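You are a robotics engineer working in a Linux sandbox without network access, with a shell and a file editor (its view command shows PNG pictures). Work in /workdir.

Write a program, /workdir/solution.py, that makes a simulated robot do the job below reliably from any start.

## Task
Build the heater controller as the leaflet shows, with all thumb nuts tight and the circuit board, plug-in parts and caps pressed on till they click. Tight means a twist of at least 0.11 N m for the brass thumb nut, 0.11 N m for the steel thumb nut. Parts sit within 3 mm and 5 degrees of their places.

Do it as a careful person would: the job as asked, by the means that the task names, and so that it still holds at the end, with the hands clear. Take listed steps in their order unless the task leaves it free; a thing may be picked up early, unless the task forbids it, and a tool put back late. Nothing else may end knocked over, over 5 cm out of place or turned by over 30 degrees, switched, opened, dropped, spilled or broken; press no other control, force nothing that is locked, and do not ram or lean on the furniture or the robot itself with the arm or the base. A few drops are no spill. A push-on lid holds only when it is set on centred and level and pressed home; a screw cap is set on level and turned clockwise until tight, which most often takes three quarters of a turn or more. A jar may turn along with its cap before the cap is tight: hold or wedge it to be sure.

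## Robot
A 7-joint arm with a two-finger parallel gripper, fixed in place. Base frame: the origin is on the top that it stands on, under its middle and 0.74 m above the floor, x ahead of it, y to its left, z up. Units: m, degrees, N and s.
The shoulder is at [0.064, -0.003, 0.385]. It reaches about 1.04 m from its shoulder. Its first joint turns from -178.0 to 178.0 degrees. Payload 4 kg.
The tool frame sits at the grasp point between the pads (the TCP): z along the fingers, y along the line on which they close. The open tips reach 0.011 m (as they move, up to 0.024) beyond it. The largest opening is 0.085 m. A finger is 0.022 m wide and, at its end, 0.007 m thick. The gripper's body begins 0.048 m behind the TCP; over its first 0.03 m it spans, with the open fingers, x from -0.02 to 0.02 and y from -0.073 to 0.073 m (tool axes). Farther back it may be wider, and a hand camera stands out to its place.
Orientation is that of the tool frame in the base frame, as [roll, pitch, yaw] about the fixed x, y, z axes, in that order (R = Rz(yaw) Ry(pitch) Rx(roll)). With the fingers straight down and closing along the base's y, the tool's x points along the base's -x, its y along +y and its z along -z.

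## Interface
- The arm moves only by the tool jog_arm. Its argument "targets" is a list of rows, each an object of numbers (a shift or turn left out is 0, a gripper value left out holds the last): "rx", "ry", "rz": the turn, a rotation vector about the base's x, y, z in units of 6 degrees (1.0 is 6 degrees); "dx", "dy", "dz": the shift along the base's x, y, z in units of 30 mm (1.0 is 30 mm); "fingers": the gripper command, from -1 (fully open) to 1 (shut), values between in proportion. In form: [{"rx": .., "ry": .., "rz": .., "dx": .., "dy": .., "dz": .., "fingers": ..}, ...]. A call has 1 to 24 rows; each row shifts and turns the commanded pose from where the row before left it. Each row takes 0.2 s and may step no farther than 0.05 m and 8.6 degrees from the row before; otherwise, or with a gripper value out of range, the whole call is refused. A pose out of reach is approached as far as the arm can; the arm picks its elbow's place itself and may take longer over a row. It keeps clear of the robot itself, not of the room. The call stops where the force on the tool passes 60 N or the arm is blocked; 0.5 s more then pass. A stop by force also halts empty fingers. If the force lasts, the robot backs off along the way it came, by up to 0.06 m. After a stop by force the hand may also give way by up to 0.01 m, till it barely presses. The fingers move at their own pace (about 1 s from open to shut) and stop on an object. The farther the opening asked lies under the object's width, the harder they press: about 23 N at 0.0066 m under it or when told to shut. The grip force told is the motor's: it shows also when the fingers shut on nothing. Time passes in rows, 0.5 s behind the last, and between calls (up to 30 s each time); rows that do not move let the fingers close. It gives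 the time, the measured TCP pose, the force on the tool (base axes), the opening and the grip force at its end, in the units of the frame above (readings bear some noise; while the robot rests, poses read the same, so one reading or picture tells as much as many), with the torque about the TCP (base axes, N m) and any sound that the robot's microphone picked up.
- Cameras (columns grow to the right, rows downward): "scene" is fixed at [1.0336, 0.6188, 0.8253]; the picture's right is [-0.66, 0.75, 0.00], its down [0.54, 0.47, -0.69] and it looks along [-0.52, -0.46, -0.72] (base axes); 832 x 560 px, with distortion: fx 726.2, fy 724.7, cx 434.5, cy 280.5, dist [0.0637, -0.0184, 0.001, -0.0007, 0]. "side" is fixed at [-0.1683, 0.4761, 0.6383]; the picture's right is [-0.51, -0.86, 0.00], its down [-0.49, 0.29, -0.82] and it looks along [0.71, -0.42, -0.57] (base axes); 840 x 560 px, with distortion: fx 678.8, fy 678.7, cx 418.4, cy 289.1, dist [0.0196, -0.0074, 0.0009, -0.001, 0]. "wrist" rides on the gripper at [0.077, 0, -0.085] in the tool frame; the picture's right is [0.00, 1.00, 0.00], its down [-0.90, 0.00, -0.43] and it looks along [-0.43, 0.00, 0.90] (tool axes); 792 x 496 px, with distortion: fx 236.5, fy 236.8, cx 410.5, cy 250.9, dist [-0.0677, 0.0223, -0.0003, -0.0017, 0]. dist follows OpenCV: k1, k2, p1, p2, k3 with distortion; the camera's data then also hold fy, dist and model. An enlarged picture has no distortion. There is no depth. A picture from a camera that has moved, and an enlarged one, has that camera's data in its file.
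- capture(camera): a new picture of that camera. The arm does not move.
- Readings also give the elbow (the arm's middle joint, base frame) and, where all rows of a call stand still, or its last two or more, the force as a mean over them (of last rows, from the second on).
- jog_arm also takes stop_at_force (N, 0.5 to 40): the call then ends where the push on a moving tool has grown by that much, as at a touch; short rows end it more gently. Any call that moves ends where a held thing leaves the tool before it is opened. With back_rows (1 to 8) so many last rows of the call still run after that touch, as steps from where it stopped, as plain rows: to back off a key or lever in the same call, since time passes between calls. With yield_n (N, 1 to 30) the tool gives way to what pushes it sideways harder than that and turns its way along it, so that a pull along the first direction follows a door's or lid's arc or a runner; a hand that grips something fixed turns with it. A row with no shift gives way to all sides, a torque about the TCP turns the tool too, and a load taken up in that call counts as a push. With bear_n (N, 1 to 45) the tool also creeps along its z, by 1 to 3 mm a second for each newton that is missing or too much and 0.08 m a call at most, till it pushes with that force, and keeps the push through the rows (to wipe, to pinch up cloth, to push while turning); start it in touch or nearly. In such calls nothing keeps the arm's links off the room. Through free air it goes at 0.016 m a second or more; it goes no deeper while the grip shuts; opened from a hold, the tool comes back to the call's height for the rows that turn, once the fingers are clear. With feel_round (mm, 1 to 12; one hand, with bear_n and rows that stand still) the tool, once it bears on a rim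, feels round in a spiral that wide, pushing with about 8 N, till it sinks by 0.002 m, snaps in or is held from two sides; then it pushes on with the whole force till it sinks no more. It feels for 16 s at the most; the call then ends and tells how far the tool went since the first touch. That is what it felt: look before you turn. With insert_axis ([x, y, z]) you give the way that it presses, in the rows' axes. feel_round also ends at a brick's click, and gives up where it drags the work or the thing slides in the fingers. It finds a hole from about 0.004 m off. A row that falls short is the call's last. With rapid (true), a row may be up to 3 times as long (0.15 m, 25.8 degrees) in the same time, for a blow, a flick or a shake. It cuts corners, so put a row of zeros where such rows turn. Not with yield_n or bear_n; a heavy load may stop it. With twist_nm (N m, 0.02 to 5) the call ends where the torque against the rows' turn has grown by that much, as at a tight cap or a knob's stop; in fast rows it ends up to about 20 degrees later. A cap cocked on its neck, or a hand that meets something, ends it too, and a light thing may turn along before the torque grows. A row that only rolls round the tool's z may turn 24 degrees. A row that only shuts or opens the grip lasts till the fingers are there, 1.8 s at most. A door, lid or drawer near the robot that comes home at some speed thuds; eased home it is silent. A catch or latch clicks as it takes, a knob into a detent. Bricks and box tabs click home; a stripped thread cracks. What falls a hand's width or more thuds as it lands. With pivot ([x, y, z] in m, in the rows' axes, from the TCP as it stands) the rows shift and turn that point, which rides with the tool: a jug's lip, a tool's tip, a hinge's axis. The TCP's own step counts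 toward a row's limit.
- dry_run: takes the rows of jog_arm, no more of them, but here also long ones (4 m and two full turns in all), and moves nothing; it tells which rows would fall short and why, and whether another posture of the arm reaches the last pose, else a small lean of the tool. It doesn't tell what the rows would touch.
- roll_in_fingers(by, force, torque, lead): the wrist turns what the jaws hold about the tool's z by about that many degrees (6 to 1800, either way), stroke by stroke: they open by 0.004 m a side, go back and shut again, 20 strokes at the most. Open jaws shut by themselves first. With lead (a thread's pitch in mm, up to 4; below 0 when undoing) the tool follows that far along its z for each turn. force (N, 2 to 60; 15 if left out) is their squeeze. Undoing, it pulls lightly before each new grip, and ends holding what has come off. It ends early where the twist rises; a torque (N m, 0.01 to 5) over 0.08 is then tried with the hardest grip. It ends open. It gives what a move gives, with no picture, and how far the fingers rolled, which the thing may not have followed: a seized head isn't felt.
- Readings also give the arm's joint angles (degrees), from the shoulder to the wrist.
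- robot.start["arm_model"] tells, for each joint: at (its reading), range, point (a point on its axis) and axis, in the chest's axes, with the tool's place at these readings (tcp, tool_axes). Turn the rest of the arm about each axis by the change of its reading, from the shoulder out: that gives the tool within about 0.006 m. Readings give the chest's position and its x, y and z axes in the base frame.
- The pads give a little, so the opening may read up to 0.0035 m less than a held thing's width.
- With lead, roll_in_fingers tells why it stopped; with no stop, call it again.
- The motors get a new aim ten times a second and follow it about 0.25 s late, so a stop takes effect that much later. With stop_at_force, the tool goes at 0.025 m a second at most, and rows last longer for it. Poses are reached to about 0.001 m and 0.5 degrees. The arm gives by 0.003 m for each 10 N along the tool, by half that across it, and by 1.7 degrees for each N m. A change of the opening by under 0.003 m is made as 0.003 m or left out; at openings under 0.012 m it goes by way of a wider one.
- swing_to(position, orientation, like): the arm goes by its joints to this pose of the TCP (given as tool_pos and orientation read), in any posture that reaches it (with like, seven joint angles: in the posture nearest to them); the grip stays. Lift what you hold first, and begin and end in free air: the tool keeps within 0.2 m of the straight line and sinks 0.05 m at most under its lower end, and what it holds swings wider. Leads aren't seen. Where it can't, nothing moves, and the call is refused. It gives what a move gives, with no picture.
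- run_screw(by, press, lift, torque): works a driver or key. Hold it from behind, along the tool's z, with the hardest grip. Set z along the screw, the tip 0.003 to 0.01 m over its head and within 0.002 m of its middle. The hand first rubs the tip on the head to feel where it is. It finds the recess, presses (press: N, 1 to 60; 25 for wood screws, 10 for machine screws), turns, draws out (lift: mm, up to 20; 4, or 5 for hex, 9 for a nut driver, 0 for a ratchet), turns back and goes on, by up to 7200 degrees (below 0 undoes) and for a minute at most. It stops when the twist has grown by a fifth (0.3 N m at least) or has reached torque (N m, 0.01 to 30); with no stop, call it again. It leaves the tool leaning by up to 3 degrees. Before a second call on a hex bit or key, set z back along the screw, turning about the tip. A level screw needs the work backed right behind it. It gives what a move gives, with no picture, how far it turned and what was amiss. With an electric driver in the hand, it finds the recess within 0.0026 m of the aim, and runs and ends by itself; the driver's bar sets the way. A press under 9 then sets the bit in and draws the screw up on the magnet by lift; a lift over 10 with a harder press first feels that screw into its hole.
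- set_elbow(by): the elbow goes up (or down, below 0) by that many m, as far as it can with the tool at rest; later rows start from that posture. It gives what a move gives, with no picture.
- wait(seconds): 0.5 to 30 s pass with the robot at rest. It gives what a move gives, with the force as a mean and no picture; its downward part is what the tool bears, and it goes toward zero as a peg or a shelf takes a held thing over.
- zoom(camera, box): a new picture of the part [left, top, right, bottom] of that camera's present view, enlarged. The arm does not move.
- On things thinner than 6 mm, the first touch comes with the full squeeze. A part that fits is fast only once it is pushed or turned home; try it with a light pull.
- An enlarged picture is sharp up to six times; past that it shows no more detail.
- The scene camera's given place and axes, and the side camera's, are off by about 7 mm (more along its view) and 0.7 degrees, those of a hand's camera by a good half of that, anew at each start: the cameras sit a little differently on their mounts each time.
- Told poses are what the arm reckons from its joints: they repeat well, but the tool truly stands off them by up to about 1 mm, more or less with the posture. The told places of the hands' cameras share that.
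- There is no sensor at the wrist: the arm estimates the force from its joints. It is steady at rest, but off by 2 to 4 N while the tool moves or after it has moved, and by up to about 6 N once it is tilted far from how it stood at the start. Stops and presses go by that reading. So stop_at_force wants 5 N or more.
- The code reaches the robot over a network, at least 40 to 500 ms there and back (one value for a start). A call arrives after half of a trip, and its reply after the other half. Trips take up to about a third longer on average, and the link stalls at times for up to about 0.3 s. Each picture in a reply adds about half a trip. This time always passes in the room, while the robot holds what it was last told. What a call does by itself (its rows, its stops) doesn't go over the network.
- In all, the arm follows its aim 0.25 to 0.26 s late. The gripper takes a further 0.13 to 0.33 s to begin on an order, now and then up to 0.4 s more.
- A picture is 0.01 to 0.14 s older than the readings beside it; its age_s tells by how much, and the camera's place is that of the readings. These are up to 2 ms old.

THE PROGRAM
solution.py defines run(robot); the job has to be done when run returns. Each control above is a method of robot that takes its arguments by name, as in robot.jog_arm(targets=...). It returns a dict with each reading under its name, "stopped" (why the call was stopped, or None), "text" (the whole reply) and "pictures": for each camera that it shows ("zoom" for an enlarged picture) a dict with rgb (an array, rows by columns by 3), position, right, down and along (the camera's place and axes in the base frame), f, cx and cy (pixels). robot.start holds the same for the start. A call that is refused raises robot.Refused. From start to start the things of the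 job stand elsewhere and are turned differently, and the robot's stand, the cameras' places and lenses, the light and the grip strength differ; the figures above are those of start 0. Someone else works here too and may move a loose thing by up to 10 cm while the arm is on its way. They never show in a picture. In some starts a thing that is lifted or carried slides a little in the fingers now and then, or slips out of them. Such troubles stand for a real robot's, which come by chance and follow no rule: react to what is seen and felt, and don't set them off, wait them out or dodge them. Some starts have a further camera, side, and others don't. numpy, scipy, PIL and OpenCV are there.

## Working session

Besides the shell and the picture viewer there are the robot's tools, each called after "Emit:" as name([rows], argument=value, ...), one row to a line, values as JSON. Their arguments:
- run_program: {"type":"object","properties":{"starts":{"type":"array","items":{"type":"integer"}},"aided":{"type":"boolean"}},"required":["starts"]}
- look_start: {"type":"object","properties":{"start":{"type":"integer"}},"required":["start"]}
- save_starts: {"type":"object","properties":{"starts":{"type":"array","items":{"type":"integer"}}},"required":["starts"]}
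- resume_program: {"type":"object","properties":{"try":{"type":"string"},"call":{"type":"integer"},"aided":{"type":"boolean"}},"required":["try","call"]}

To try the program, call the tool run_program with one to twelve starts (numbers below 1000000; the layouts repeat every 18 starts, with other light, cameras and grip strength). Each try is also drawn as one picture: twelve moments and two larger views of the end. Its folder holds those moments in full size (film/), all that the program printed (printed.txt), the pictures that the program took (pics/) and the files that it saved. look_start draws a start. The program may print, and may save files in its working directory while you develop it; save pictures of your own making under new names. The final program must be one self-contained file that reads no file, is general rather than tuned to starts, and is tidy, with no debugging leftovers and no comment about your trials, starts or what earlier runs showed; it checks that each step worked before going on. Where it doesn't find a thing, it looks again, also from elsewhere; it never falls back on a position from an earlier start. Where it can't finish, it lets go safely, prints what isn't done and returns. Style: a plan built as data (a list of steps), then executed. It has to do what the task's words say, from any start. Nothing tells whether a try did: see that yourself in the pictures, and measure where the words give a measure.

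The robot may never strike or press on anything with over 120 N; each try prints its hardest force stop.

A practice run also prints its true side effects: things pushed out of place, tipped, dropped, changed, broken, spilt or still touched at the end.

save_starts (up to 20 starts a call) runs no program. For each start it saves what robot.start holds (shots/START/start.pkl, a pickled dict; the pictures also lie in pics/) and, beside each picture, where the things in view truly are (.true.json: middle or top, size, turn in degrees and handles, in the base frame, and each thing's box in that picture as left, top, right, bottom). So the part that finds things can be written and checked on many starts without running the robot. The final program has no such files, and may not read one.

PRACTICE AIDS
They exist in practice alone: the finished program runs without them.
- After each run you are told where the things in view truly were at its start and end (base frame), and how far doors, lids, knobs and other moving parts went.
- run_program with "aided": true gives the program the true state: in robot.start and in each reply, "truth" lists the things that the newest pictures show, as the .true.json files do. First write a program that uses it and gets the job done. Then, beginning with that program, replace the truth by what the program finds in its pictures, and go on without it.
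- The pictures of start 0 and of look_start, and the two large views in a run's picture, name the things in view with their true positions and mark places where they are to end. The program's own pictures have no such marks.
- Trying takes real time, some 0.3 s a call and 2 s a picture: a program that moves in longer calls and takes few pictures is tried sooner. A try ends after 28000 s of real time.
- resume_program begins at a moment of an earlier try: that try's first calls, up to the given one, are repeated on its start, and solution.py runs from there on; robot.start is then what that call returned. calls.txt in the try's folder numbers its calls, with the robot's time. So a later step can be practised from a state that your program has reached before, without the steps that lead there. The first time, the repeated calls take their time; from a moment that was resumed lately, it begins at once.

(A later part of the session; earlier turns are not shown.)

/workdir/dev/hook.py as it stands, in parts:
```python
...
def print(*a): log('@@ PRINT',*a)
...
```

```bash
cd /workdir; cat dev/lg.sh dev/ev.sh; dev/lg.sh runs/027_start109 165 270 | cut -c1-230
```

```text
#!/bin/bash
# lg.sh RUN FROM TO : compact log between two call numbers
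awk -v a=$2 -v b=$3 '/^#[0-9]/{n=substr($1,2)+0} n>=a&&n<=b' $1/log.txt | grep -v -E "zoom|best_access|^     [a-z]" | sed -E "s/ t=[0-9]+\/[0-9]+//; s/jog_arm //; s/'n': //; s/'d': //; s/\[0, 0, 0\], //; s/stop_at_force/saf/; s/'//g; s/ g=[0-9.-]+//; s/ +$//" | cut -c1-${4:-170}
#!/bin/bash
# ev.sh RUN FROM TO : events only
awk -v a=$2 -v b=$3 '/^#[0-9]/{n=substr($1,2)+0} n>=a&&n<=b&&/^(==|@@)/&&!/PRINT/{k=$0; if(k!=last) print n, $0; last=k}' runs/$1/log.txt | grep -v -E "best_grasp.*cost inf" | sed -E 's/([0-9]\.[0-9])[0-9]+([] ])/\1\2/g; s/ (silver|black|vent) panel//; s/== //' | cut -c1-${4:-150}
#165 {saf: 9, 10, [0.0, 0.0, 45.16]} -> [-229.2 223.0 55.5] F=[-1.4, 0.8, -2.5] w=17.2
#166 {saf: 9, 12, [-0.0, -57.69, -0.03]} -> [-229.0 165.5 55.2] F=[-1.7, 1.3, -0.6] w=17.2
#167 {saf: 9, 12, [0.0, 0.0, 59.66]} -> [-229.0 165.8 115.4] F=[-1.5, 0.3, -1.3] w=17.2
== see_held brass nut 1s 0.80 [-0.48 0.03 32.88 | 177.89 -0.48 75.01]
#169 swing_to {err: 0.4} -> [-57.8 130.9 153.5] F=[-2.2, 0.6, 0.4] w=17.2
#170 swing_to {err: 0.7} -> [49.4 -24.8 116.3] F=[-2.8, 1.1, -0.7] w=16.8
#171 {2, [0.0, 0.0, -20.0]} -> [49.2 -24.0 96.5] F=[-1.6, 1.1, 0.4] w=16.8
   fit[follow_chassis] body 0.86 moved [-0.00 0.00 -0.00 | 0.00 -0.00 -0.00] at [0.08 0.06 -0.03 | 0.01 -0.01 0.04]
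   fit[sighted] body 0.82 moved [0.19 -0.10 0.40 | 0.02 0.00 -0.02] at [0.28 -0.04 0.37 | 0.02 -0.01 0.02]
== see_held brass nut 2s 0.81 [-0.76 0.05 33.25 | 177.94 -0.45 75.01]
#176 {3, [0.47, -0.21, -18.73]} -> [49.9 -24.0 77.5] F=[-2.0, 0.4, 0.4] w=16.8
   fit[sighted] body 0.83 moved [0.19 -0.14 0.42 | 0.03 0.01 -0.02] at [0.27 -0.08 0.39 | 0.03 -0.00 0.02]
== see_held brass nut 1s 0.76 [-0.80 0.01 33.23 | 177.69 -0.49 75.01]
== align brass nut 11s seat [50.28 -24.08 32.58 | 0.00 0.03 -89.98] tool_z_at_seat 65.8
#181 {saf: 7, 4, [0.0, 0.0, -15.21]} -> [50.4 -24.4 73.1] F=[-2.0, 0.0, -0.7] w=16.8 stopped in row 4: TOUCH
== see_held brass nut 1s 0.86 [-2.20 0.04 33.31 | 172.98 -1.76 75.10]
#183 {saf: 9, 2, [-2.11, 0.78, 7.32]} -> [47.5 -22.9 81.5] F=[-1.0, -0.7, -3.0] w=16.8
   fit[follow_chassis] body 0.88 moved [0.01 -0.01 -0.00 | 0.00 -0.00 0.01] at [0.09 0.04 -0.03 | 0.01 -0.01 0.04]
   fit[sighted] body 0.88 moved [0.06 -0.06 0.35 | 0.01 0.00 0.01] at [0.15 -0.01 0.32 | 0.01 -0.01 0.05]
== see_held brass nut 1s 0.84 [-1.98 0.02 33.05 | 172.94 -1.79 75.11]
#188 {1, [0.04, -0.7, -3.66]} -> [47.8 -23.9 76.7] F=[-1.0, -0.1, -1.5] w=16.8
   fit[sighted] body 0.91 moved [0.07 -0.05 0.38 | 0.01 0.00 0.02] at [0.16 -0.01 0.35 | 0.02 -0.01 0.06]
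== see_held brass nut 1s 0.82 [-1.79 0.03 32.85 | 173.07 -1.76 75.10]
== align brass nut 10s seat [50.18 -23.96 32.55 | 0.01 0.02 -89.94] tool_z_at_seat 65.4
#193 {saf: 7, 4, [0.0, 0.0, -14.42]} -> [47.6 -24.0 70.3] F=[-1.4, 0.2, 0.1] w=16.5 stopped in row 4: TOUCH
== see_held brass nut 1s 0.84 [-2.00 0.01 32.73 | 172.19 -1.86 75.11]
#195 roll_in_fingers {by: 900, force: 15, torque: 0.14, lead: 0.8} -> [48.5 -23.6 74.6] F=[-1.1, 0.2, -0.7] w=0.0 the grip shut on nothing {fingers rolled: 41.0, strokes:
#196 {1, w: 30.0} -> [48.6 -23.7 74.7] F=[-1.0, 0.1, -0.7] w=30.0
#197 {4, [-5.9, 1.33, 44.59]} -> [42.3 -22.5 119.3] F=[-1.7, 0.6, -0.5] w=30.0
#199 swing_to {err: 1.0} -> [42.1 -24.2 122.2] F=[-0.9, -0.3, 0.4] w=30.0
   fit[follow_chassis] body 0.89 moved [0.09 -0.04 -0.00 | 0.00 -0.00 0.00] at [0.18 0.01 -0.03 | 0.01 -0.01 0.05]
   fit[sighted] body 0.87 moved [0.10 -0.10 0.53 | 0.00 -0.00 0.06] at [0.28 -0.09 0.50 | 0.01 -0.02 0.11]
== check brass nut 7s False 0.89 [49.88 -24.01 37.00 | 0.12 0.17 -90.08]
@@ PRINT Trouble: the brass nut does not sit right.
@@ TROUBLE brass nut the brass nut does not sit right
#203 {2, [0.0, 0.0, 30.0]} -> [42.0 -23.6 151.8] F=[-1.5, 0.6, -0.5] w=30.0
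#204 {1, w: 30.0} -> [42.1 -23.8 151.7] F=[-1.5, 0.6, -0.3] w=30.0
#205 swing_to {err: 10.5} -> [40.6 -22.4 114.4] F=[-2.1, -0.2, -0.2] w=30.0
   fit[take] body 0.85 moved [0.01 -0.08 0.03 | 0.03 0.05 -0.12] at [50.08 -24.05 36.99 | 0.08 0.21 -90.15]
#207 {3, [3.23, -0.76, -22.74]} -> [44.4 -23.5 91.4] F=[-1.8, 0.1, 0.1] w=30.0
#208 {saf: 12, 5, [3.01, -0.63, -21.78]} -> [47.3 -23.8 68.7] F=[-2.1, 0.4, -0.8] w=30.0
#209 {1, w: 0.0} -> [47.0 -24.0 69.9] F=[-2.0, 0.0, -0.7] w=16.8
== take brass nut 6s
#210 roll_in_fingers {by: 900, force: 15, torque: 0.14, lead: 0.8} -> [45.9 -23.9 73.8] F=[-1.8, 0.3, 1.0] w=0.0 the grip shut on nothing {fingers rolled: 41.0, strokes: 
#211 {1, w: 30.0} -> [46.2 -24.0 73.7] F=[-1.5, 0.1, 0.1] w=30.0
#212 {4, [-6.3, 0.74, 44.55]} -> [40.0 -23.5 118.1] F=[-2.4, 0.1, -1.0] w=30.0
#214 swing_to {err: 1.4} -> [42.4 -24.8 121.2] F=[-1.8, 1.6, 0.0] w=30.0
   fit[follow_chassis] body 0.88 moved [0.20 0.09 -0.00 | 0.00 -0.00 0.12] at [0.39 0.10 -0.04 | 0.01 -0.01 0.16]
   fit[sighted] body 0.90 moved [0.16 -0.09 0.49 | 0.01 -0.00 -0.02] at [0.55 0.01 0.45 | 0.02 -0.02 0.14]
== check brass nut 6s False 0.91 [49.91 -23.94 36.93 | 0.26 0.66 -90.18]
@@ PRINT Trouble: the brass nut does not sit right.
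@@ TROUBLE brass nut the brass nut does not sit right
#218 {2, [0.0, 0.0, 30.0]} -> [41.6 -24.3 152.1] F=[-1.2, 0.9, -0.6] w=30.0
#219 {1, w: 85.0} -> [41.8 -24.2 151.8] F=[-1.0, 0.9, -0.7] w=85.1
#220 swing_to {err: 0.5} -> [54.6 -30.0 126.4] F=[-1.8, -0.2, 0.4] w=85.1
#222 swing_to {err: 1.5} -> [54.3 -16.4 126.3] F=[-2.0, 0.4, -0.6] w=85.1
   fit[inspect] brass nut 0.91 moved [0.01 -0.01 0.83 | -0.72 0.94 -2.03] at [50.37 -23.71 37.74 | -0.65 -0.07 -92.05]
== inspect brass nut 7s True 0.92 [50.33 -23.74 37.73 | -0.13 0.76 3.63] lean 1 or True
== best_grasp brass nut 3s cost 7.6 tilt 0 w 18.0 open 30.0 gcost 7.5 [0.00 0.00 28.51 | 180.00 0.00 0.00]
#224 {1, w: 30.0} -> [54.3 -16.3 126.1] F=[-2.0, 0.5, -0.7] w=29.7
#225 swing_to {err: 0.5} -> [50.8 -23.4 111.5] F=[-1.3, 0.9, -0.9] w=29.7
   fit[take] body 0.93 moved [0.16 -0.28 0.01 | 0.01 -0.00 -0.07] at [50.49 -24.02 37.75 | -0.12 0.75 3.56]
#227 {3, [-0.15, -0.35, -22.98]} -> [50.8 -23.7 88.0] F=[-1.6, -0.5, 0.6] w=29.7
#228 {saf: 12, 5, [-0.29, -0.05, -22.0]} -> [50.3 -23.9 65.8] F=[-1.4, -0.4, 0.7] w=29.7
#229 {1, w: 0.0} -> [50.3 -24.4 65.9] F=[-1.1, -1.6, 0.8] w=18.2
== take brass nut 6s
#230 {saf: 9, 10, [0.0, 0.0, 47.37]} -> [49.8 -24.2 67.3] F=[0.1, -0.3, -6.7] w=18.2 stopped in row 4: TOUCH
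#231 {1, w: 30.0} -> [50.4 -24.5 66.2] F=[-1.1, 0.7, 0.6] w=30.0
#232 {4, [0.63, -0.04, 45.0]} -> [50.8 -23.8 114.6] F=[-1.6, 0.1, -0.3] w=30.0
@@ PRINT Trouble: the brass nut is stuck.
@@ TROUBLE brass nut the brass nut is stuck
#233 {2, [0.0, 0.0, 30.0]} -> [50.8 -23.8 144.7] F=[-0.9, -0.5, -1.3] w=30.0
#234 {1, w: 30.0} -> [51.0 -23.8 144.5] F=[-0.9, -0.5, -1.0] w=30.0
#235 swing_to {err: 12.3} -> [51.4 -23.8 112.7] F=[-1.3, 0.6, 0.3] w=30.0
   fit[take] body 0.80 moved [1.66 0.23 -0.04 | -0.03 0.03 0.00] at [51.66 -23.91 39.11 | 0.04 0.82 3.71]
#237 {3, [1.37, 0.27, -23.03]} -> [52.3 -24.1 89.5] F=[-1.8, 0.0, 0.4] w=30.0
#238 {saf: 12, 5, [-0.32, 0.01, -22.0]} -> [52.3 -23.9 67.2] F=[-2.8, 0.0, 0.6] w=30.0
#239 {1, w: 0.0} -> [52.4 -24.1 67.5] F=[-2.6, -0.6, 1.0] w=18.2
== take brass nut 3s
#240 roll_in_fingers {by: 900, force: 15, torque: 0.14, lead: 0.8} -> [51.0 -24.6 66.3] F=[-2.0, 0.5, -1.0] w=27.7  {fingers rolled: 900.0, strokes: 6} M=[0.0, -0.43, -0.
#241 {saf: 8, 3, [-0.6, 0.84, -4.61]} -> [50.3 -24.0 61.6] F=[-1.9, 1.3, -0.4] w=27.7
#242 roll_in_fingers {by: 900, force: 15, torque: 0.14, lead: 0.8} -> [50.9 -25.0 61.0] F=[-2.1, 0.3, -0.5] w=26.7  {fingers rolled: 900.0, strokes: 6} M=[-0.04, -0.27, -
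#243 {saf: 8, 1, [-0.5, 1.24, 0.69]} -> [50.7 -23.2 62.0] F=[-1.8, 0.5, -0.5] w=26.7
#244 roll_in_fingers {by: 900, force: 15, torque: 0.14, lead: 0.8} -> [50.2 -25.0 62.0] F=[-1.6, 0.4, 0.5] w=26.1 the twist at the wrist rose to the torque asked for {fin
#245 {saf: 8, 1, [0.2, 1.24, -0.31]} -> [51.0 -24.1 62.0] F=[-1.6, 0.5, 0.3] w=26.1
#246 roll_in_fingers {by: 900, force: 25, torque: 0.2, lead: 0.8} -> [50.3 -24.7 61.5] F=[-0.8, 0.9, -0.1] w=26.1 the twist at the wrist rose to the torque asked for {fin
#247 {1, w: 30.0} -> [50.3 -24.7 61.4] F=[-0.7, 0.8, -0.1] w=30.0
#248 {4, [0.7, -1.07, 44.98]} -> [50.9 -25.8 106.4] F=[-2.1, -0.2, -0.7] w=30.0
#250 swing_to {err: 2.1} -> [54.0 -16.5 122.0] F=[-1.8, 1.5, -0.4] w=30.0
   fit[follow_chassis] body 0.86 moved [0.09 -0.26 -0.01 | 0.00 -0.00 -0.11] at [0.48 -0.16 -0.04 | 0.01 -0.01 0.06]
   fit[sighted] body 0.91 moved [0.01 0.02 0.66 | -0.00 0.00 -0.02] at [0.49 -0.14 0.61 | 0.00 -0.01 0.04]
== check brass nut 6s True 0.92 [50.00 -24.02 32.04 | -0.34 0.07 -90.08]
@@ DONE brass nut [50.49 -24.13 32.01 | -0.33 0.08 -90.02] 267s
#### STATE 253 begin circuit board
#254 {1, w: 85.0} -> [54.0 -16.4 121.8] F=[-1.8, 1.5, -0.3] w=85.1
#255 swing_to {err: 0.7} -> [-182.3 143.6 110.6] F=[-1.2, 0.1, 0.3] w=85.1
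#257 swing_to {err: 1.5} -> [-202.8 183.9 101.5] F=[-1.3, -0.4, -0.2] w=85.1
   fit[inspect] circuit board 0.93 moved [-0.02 -0.50 -0.66 | -0.21 0.43 0.02] at [-200.14 139.53 1.39 | 0.01 0.08 0.00]
== inspect circuit board 5s True 0.93 [-200.14 139.53 1.39 | 0.01 0.08 0.00] lean 0 or True
== best_grasp circuit board 0s cost 10.1 tilt 5 w 17.8 open 29.8 gcost 0.4 [2.08 0.00 24.12 | 180.00 5.00 0.00]
#259 {1, w: 29.7} -> [-202.8 183.7 101.6] F=[-1.2, -0.5, -0.3] w=29.7
#260 swing_to {err: 1.2} -> [-236.9 155.0 82.2] F=[-1.0, 0.3, 0.0] w=29.7
#261 swing_to {err: 3.2} -> [-194.0 139.6 70.1] F=[-3.1, 0.8, -0.2] w=29.7
   fit[take] body 0.90 moved [0.23 0.30 0.30 | 0.03 0.10 0.00] at [-199.91 139.84 1.68 | 0.03 0.18 0.01]
#263 {3, [-1.74, 0.29, -22.62]} -> [-196.3 139.3 47.7] F=[-1.3, 0.7, 0.2] w=29.7
#264 {saf: 12, 5, [-2.0, 0.03, -21.91]} -> [-197.5 140.2 27.1] F=[0.0, 0.7, 3.5] w=29.7
#265 {1, w: 0.0} -> [-197.5 140.5 27.9] F=[-0.2, 1.5, 6.1] w=17.5
== take circuit board 6s
#266 {saf: 9, 17, [0.0, 0.0, 83.29]} -> [-197.8 140.2 109.7] F=[-1.9, 0.2, -1.1] w=17.5
== see_held circuit board 1s 0.93 [-0.58 -0.02 26.92 | 180.00 4.75 0.10]
#268 swing_to {err: 0.5} -> [-83.2 97.5 169.1] F=[-1.2, 1.2, -1.7] w=17.5
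#269 swing_to {err: 0.5} -> [-26.6 -20.6 134.9] F=[-1.3, 1.7, -0.5] w=17.5
#270 {6, [0.0, 0.0, -70.0]} -> [-26.9 -20.9 64.7] F=[-1.5, 0.9, -0.7] w=17.5
```

```bash
cd /workdir; dev/lg.sh runs/027_start109 150 166 | cut -c1-200; echo; dev/lg.sh runs/027_start109 925 975 | cut -c1-170
```

```text
#150 swing_to {err: 0.5} -> [58.2 22.1 122.3] F=[-2.3, 0.5, 0.0] w=30.0
   fit[follow_chassis] body 0.86 moved [0.11 0.06 -0.00 | -0.00 -0.00 0.03] at [0.09 0.06 -0.02 | 0.00 -0.01 0.04]
   fit[sighted] body 0.88 moved [0.00 0.07 0.43 | 0.02 0.02 -0.03] at [0.09 0.13 0.41 | 0.02 0.01 0.02]
== check brass nut 6s True 0.88 [49.93 23.85 32.07 | 0.03 0.24 60.28]
@@ DONE brass nut [50.00 23.95 32.06 | 0.02 0.23 60.33] 192s
#### STATE 153 begin brass nut
#154 {1, w: 85.0} -> [58.1 22.2 122.1] F=[-2.2, 0.6, 0.0] w=85.1
#155 swing_to {err: 1.5} -> [-213.9 221.8 68.4] F=[-0.7, -0.4, -0.2] w=85.1
#157 swing_to {err: 1.6} -> [-226.7 201.8 72.9] F=[-1.1, 0.1, -0.1] w=85.1
   fit[inspect] brass nut 0.90 moved [0.32 -0.38 0.09 | -4.63 -6.77 -9.23] at [-241.47 204.65 -14.06 | -40.04 13.76 -17.21]
== inspect brass nut 6s True 0.90 [-241.47 204.65 -14.06 | -40.04 13.76 -17.21] lean 42 or True
== best_grasp brass nut 0s cost 57.2 tilt 0 w 18.0 open 22.0 gcost 18.8 [-0.00 0.00 33.01 | 180.00 0.00 75.00]
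#159 {1, w: 22.0} -> [-226.7 201.9 72.8] F=[-1.1, 0.1, -0.1] w=22.4
#160 swing_to {err: 0.2} -> [-213.3 248.3 43.4] F=[-2.2, 0.0, -0.2] w=22.4
   fit[take] body 0.89 moved [0.11 0.40 0.01 | -0.08 0.09 -0.56] at [-241.36 205.05 -14.05 | -40.14 13.83 -17.80]
#162 {3, [-7.91, -12.63, -17.17]} -> [-221.0 235.0 26.5] F=[-2.2, 0.3, -0.2] w=22.4
#163 {saf: 12, 5, [-8.17, -12.27, -16.33]} -> [-229.2 223.5 10.6] F=[-1.9, 0.9, -0.5] w=22.4
#164 {1, w: 0.0} -> [-229.2 223.5 10.3] F=[-2.1, 0.7, -0.8] w=17.2
== take brass nut 6s
#165 {saf: 9, 10, [0.0, 0.0, 45.16]} -> [-229.2 223.0 55.5] F=[-1.4, 0.8, -2.5] w=17.2
#166 {saf: 9, 12, [-0.0, -57.69, -0.03]} -> [-229.0 165.5 55.2] F=[-1.7, 1.3, -0.6] w=17.2

#925 swing_to {err: 1.2} -> [23.7 81.9 172.1] F=[-0.2, 1.4, -2.4] w=85.1
#926 swing_to {err: 0.4} -> [-100.8 93.9 131.8] F=[-0.1, 0.4, -1.7] w=85.1
#927 swing_to {err: 1.4} -> [-278.0 89.0 79.3] F=[-0.2, 1.6, -2.5] w=85.1
#929 swing_to {err: 0.9} -> [-303.8 134.8 68.6] F=[-1.6, 0.8, -1.9] w=85.1
   fit[inspect] steel nut 0.86 moved [-0.55 -0.96 -0.50 | -2.04 2.39 3.47] at [-307.05 85.62 -6.25 | -0.18 0.15 3.27]
== inspect steel nut 5s True 0.86 [-307.05 85.62 -6.25 | -0.18 0.15 3.27] lean 0 or True
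== best_grasp steel nut 0s cost inf
== best_grasp steel nut 5s cost 26.2 tilt 20 w 18.0 open 30.0 gcost 14.4 [2.18 0.00 30.06 | 180.00 20.00 0.00]
#931 {1, w: 30.0} -> [-303.7 134.9 68.6] F=[-1.6, 0.8, -2.1] w=30.0
#932 swing_to {err: 0.5} -> [-289.1 86.9 66.4] F=[-2.1, 2.2, -1.7] w=30.0
   fit[take] body 0.88 moved [0.09 -0.01 0.02 | -0.01 0.08 0.01] at [-306.95 85.61 -6.23 | -0.18 0.23 3.28]
#934 {3, [-7.75, -0.5, -21.58]} -> [-297.5 86.2 44.9] F=[-0.3, 1.1, -0.8] w=30.0
#935 {saf: 12, 5, [-7.6, -0.49, -20.64]} -> [-304.6 85.9 24.4] F=[-0.6, 1.6, -2.3] w=30.0
#936 {1, w: 0.0} -> [-304.8 85.9 24.3] F=[-0.7, 1.7, -2.2] w=17.2
== take steel nut 6s
#937 {saf: 9, 19, [0.0, 0.0, 91.09]} -> [-304.5 86.0 59.5] F=[-1.0, 2.8, -3.3] w=0.0 stopped in row 8: the held thing left the tool
== see_held steel nut RAISED Trouble the steel nut has slipped out
@@ PRINT Trouble: the steel nut has slipped out.
@@ TROUBLE steel nut the steel nut has slipped out
#938 {2, [0.0, 0.0, 30.0]} -> [-304.8 85.7 89.6] F=[-1.2, 1.7, -3.3] w=0.0
#939 {1, w: 85.0} -> [-304.7 85.7 89.2] F=[-1.1, 1.7, -3.2] w=84.8
#940 swing_to {err: 0.4} -> [-278.0 88.8 78.2] F=[-1.5, 1.2, -3.0] w=84.8
#942 swing_to {err: 0.2} -> [-303.6 133.9 68.0] F=[-1.1, 1.2, -1.3] w=84.8
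   fit[inspect] steel nut 0.14 moved [-0.82 0.80 0.61 | 2.30 14.16 0.54] at [-307.45 86.62 -5.84 | 3.21 14.16 4.25]
== inspect steel nut 4s True 0.84 [-311.38 91.72 2.38 | 105.25 87.66 -132.14] lean 91 or True
== best_grasp steel nut 0s cost inf
== best_grasp steel nut 4s cost 86.7 tilt 35 w 18.0 open 30.0 gcost 23.1 [-17.71 -0.00 25.68 | 180.00 35.00 180.00]
#944 {1, w: 30.0} -> [-303.6 133.8 68.0] F=[-1.0, 1.2, -1.5] w=29.7
#945 swing_to {err: 0.9} -> [-344.5 282.0 63.6] F=[-1.3, 1.3, -1.9] w=29.7
#946 swing_to {err: 8.0} -> [-338.6 369.9 53.8] F=[-2.1, 0.8, -2.4] w=29.7
#947 swing_to {err: 1.9} -> [-296.8 377.1 59.8] F=[-1.1, 2.1, -1.6] w=29.7
#948 swing_to {err: 0.7} -> [-280.1 299.3 83.4] F=[-0.5, 1.9, -1.9] w=29.7
#949 swing_to {err: 1.9} -> [-343.9 145.5 115.6] F=[-1.6, 2.4, -3.6] w=29.7
#950 {6, [0.0, 0.0, -70.0]} -> [-343.6 145.5 44.2] F=[-2.3, 1.6, -1.8] w=29.7
   fit[take] body 0.81 moved [-0.60 -0.15 0.00 | 0.19 0.12 0.51] at [-311.98 91.57 2.38 | 99.70 87.71 -137.17]
#952 {3, [8.92, -16.72, -12.81]} -> [-335.4 128.7 32.2] F=[-1.7, 3.2, -2.0] w=29.7
#953 {saf: 12, 5, [9.47, -15.43, -12.5]} -> [-325.9 113.3 20.0] F=[-1.5, 2.6, -2.0] w=29.7
#954 {1, w: 0.0} -> [-325.8 113.4 20.0] F=[-1.4, 2.7, -2.0] w=16.8
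== take steel nut 8s
#955 {saf: 9, 19, [0.0, 0.0, 91.82]} -> [-325.9 113.3 111.1] F=[-1.8, 1.5, -3.8] w=16.8
== see_held steel nut 1s 0.83 [-1.69 -0.03 33.59 | 179.96 -33.98 -180.00]
#957 swing_to {err: 1.5} -> [-238.1 420.3 78.6] F=[-1.0, 0.3, -3.3] w=16.8
#958 swing_to REFUSED it found no way there; nothing moved {position: [0.39865915625933, 0.4661851121459574, 0.13221788595678652], orientation: [-153.71026924474336, 3.74
#959 swing_to {err: 2.7} -> [-185.1 520.5 106.1] F=[-1.8, 2.5, -2.0] w=16.8
#960 swing_to {err: 0.4} -> [-173.0 525.3 114.5] F=[-1.2, 1.7, -3.1] w=16.8
#961 swing_to {err: 1.6} -> [-105.1 432.6 144.0] F=[-0.1, 2.7, -2.0] w=16.8
#962 swing_to {err: 0.1} -> [-105.9 159.2 60.2] F=[0.0, 2.2, -2.0] w=16.8
== see_held steel nut 1s 0.82 [-1.64 -0.08 33.51 | 179.78 -33.73 -180.00]
#964 {2, [-0.22, -0.01, -19.94]} -> [-105.6 159.3 40.6] F=[0.0, 2.1, -2.0] w=16.8
#965 {saf: 7, 7, [0.0, 0.0, -20.7]} -> [-105.5 159.3 20.1] F=[-0.2, 1.5, -1.7] w=16.8
#966 {1, w: 30.0} -> [-105.5 159.3 20.1] F=[-0.2, 1.4, -1.8] w=29.7
#967 {4, [24.22, 6.15, 37.43]} -> [-81.7 165.6 57.6] F=[-0.4, 2.0, -3.3] w=29.7
== set_down steel nut 12s [-125.00 155.00 -6.11 | 0.04 0.01 -166.08]
#968 {1, w: 85.0} -> [-81.7 165.7 57.4] F=[-0.4, 2.1, -3.2] w=84.8
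#969 swing_to {err: 0.6} -> [-91.5 161.8 57.9] F=[-0.4, 1.2, -2.5] w=84.8
#970 swing_to {err: 1.1} -> [-116.9 155.3 82.6] F=[-0.1, 0.4, -2.9] w=85.1
#972 swing_to {err: 2.9} -> [-127.9 147.0 82.7] F=[-1.0, 1.2, -2.4] w=84.8
   fit[inspect] steel nut 0.60 moved [2.52 0.56 0.98 | -1.36 -3.08 5.99] at [-122.32 154.91 -5.84 | 2.43 2.49 -160.08]
== inspect steel nut 7s True 0.64 [-122.03 154.31 -5.80 | -4.62 -3.19 14.23] lean 6 or True
== best_grasp steel nut 0s cost 15.1 tilt 0 w 18.0 open 30.0 gcost 7.5 [0.00 0.00 28.51 | 180.00 0.00 -60.00]
#974 {1, w: 30.0} -> [-127.8 147.1 82.6] F=[-1.0, 1.3, -2.4] w=29.7
#975 swing_to {err: 0.6} -> [-153.0 142.6 67.1] F=[-0.7, 1.1, -2.0] w=29.7
```

```bash
cd /workdir; python3 - <<'E'
from PIL import Image
import glob
ims=[]
for s in range(108,116):
    f=glob.glob(f'runs/027_start{s}/film.png')[0]
    im=Image.open(f).convert('RGB'); print(im.size)
    ims.append(im.crop((640,600,1280,1000)))
W,H=ims[0].size
sheet=Image.new('RGB',(W*3,H*3))
for i,im in enumerate(ims): sheet.paste(im,((i%3)*W,(i//3)*H))
sheet.save('/tmp/sheet.png')
E
```

```text
(1280, 1000)
(1280, 1000)
(1280, 1000)
(1280, 1000)
(1280, 1000)
(1280, 1000)
(1280, 1000)
(1280, 1000)
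```

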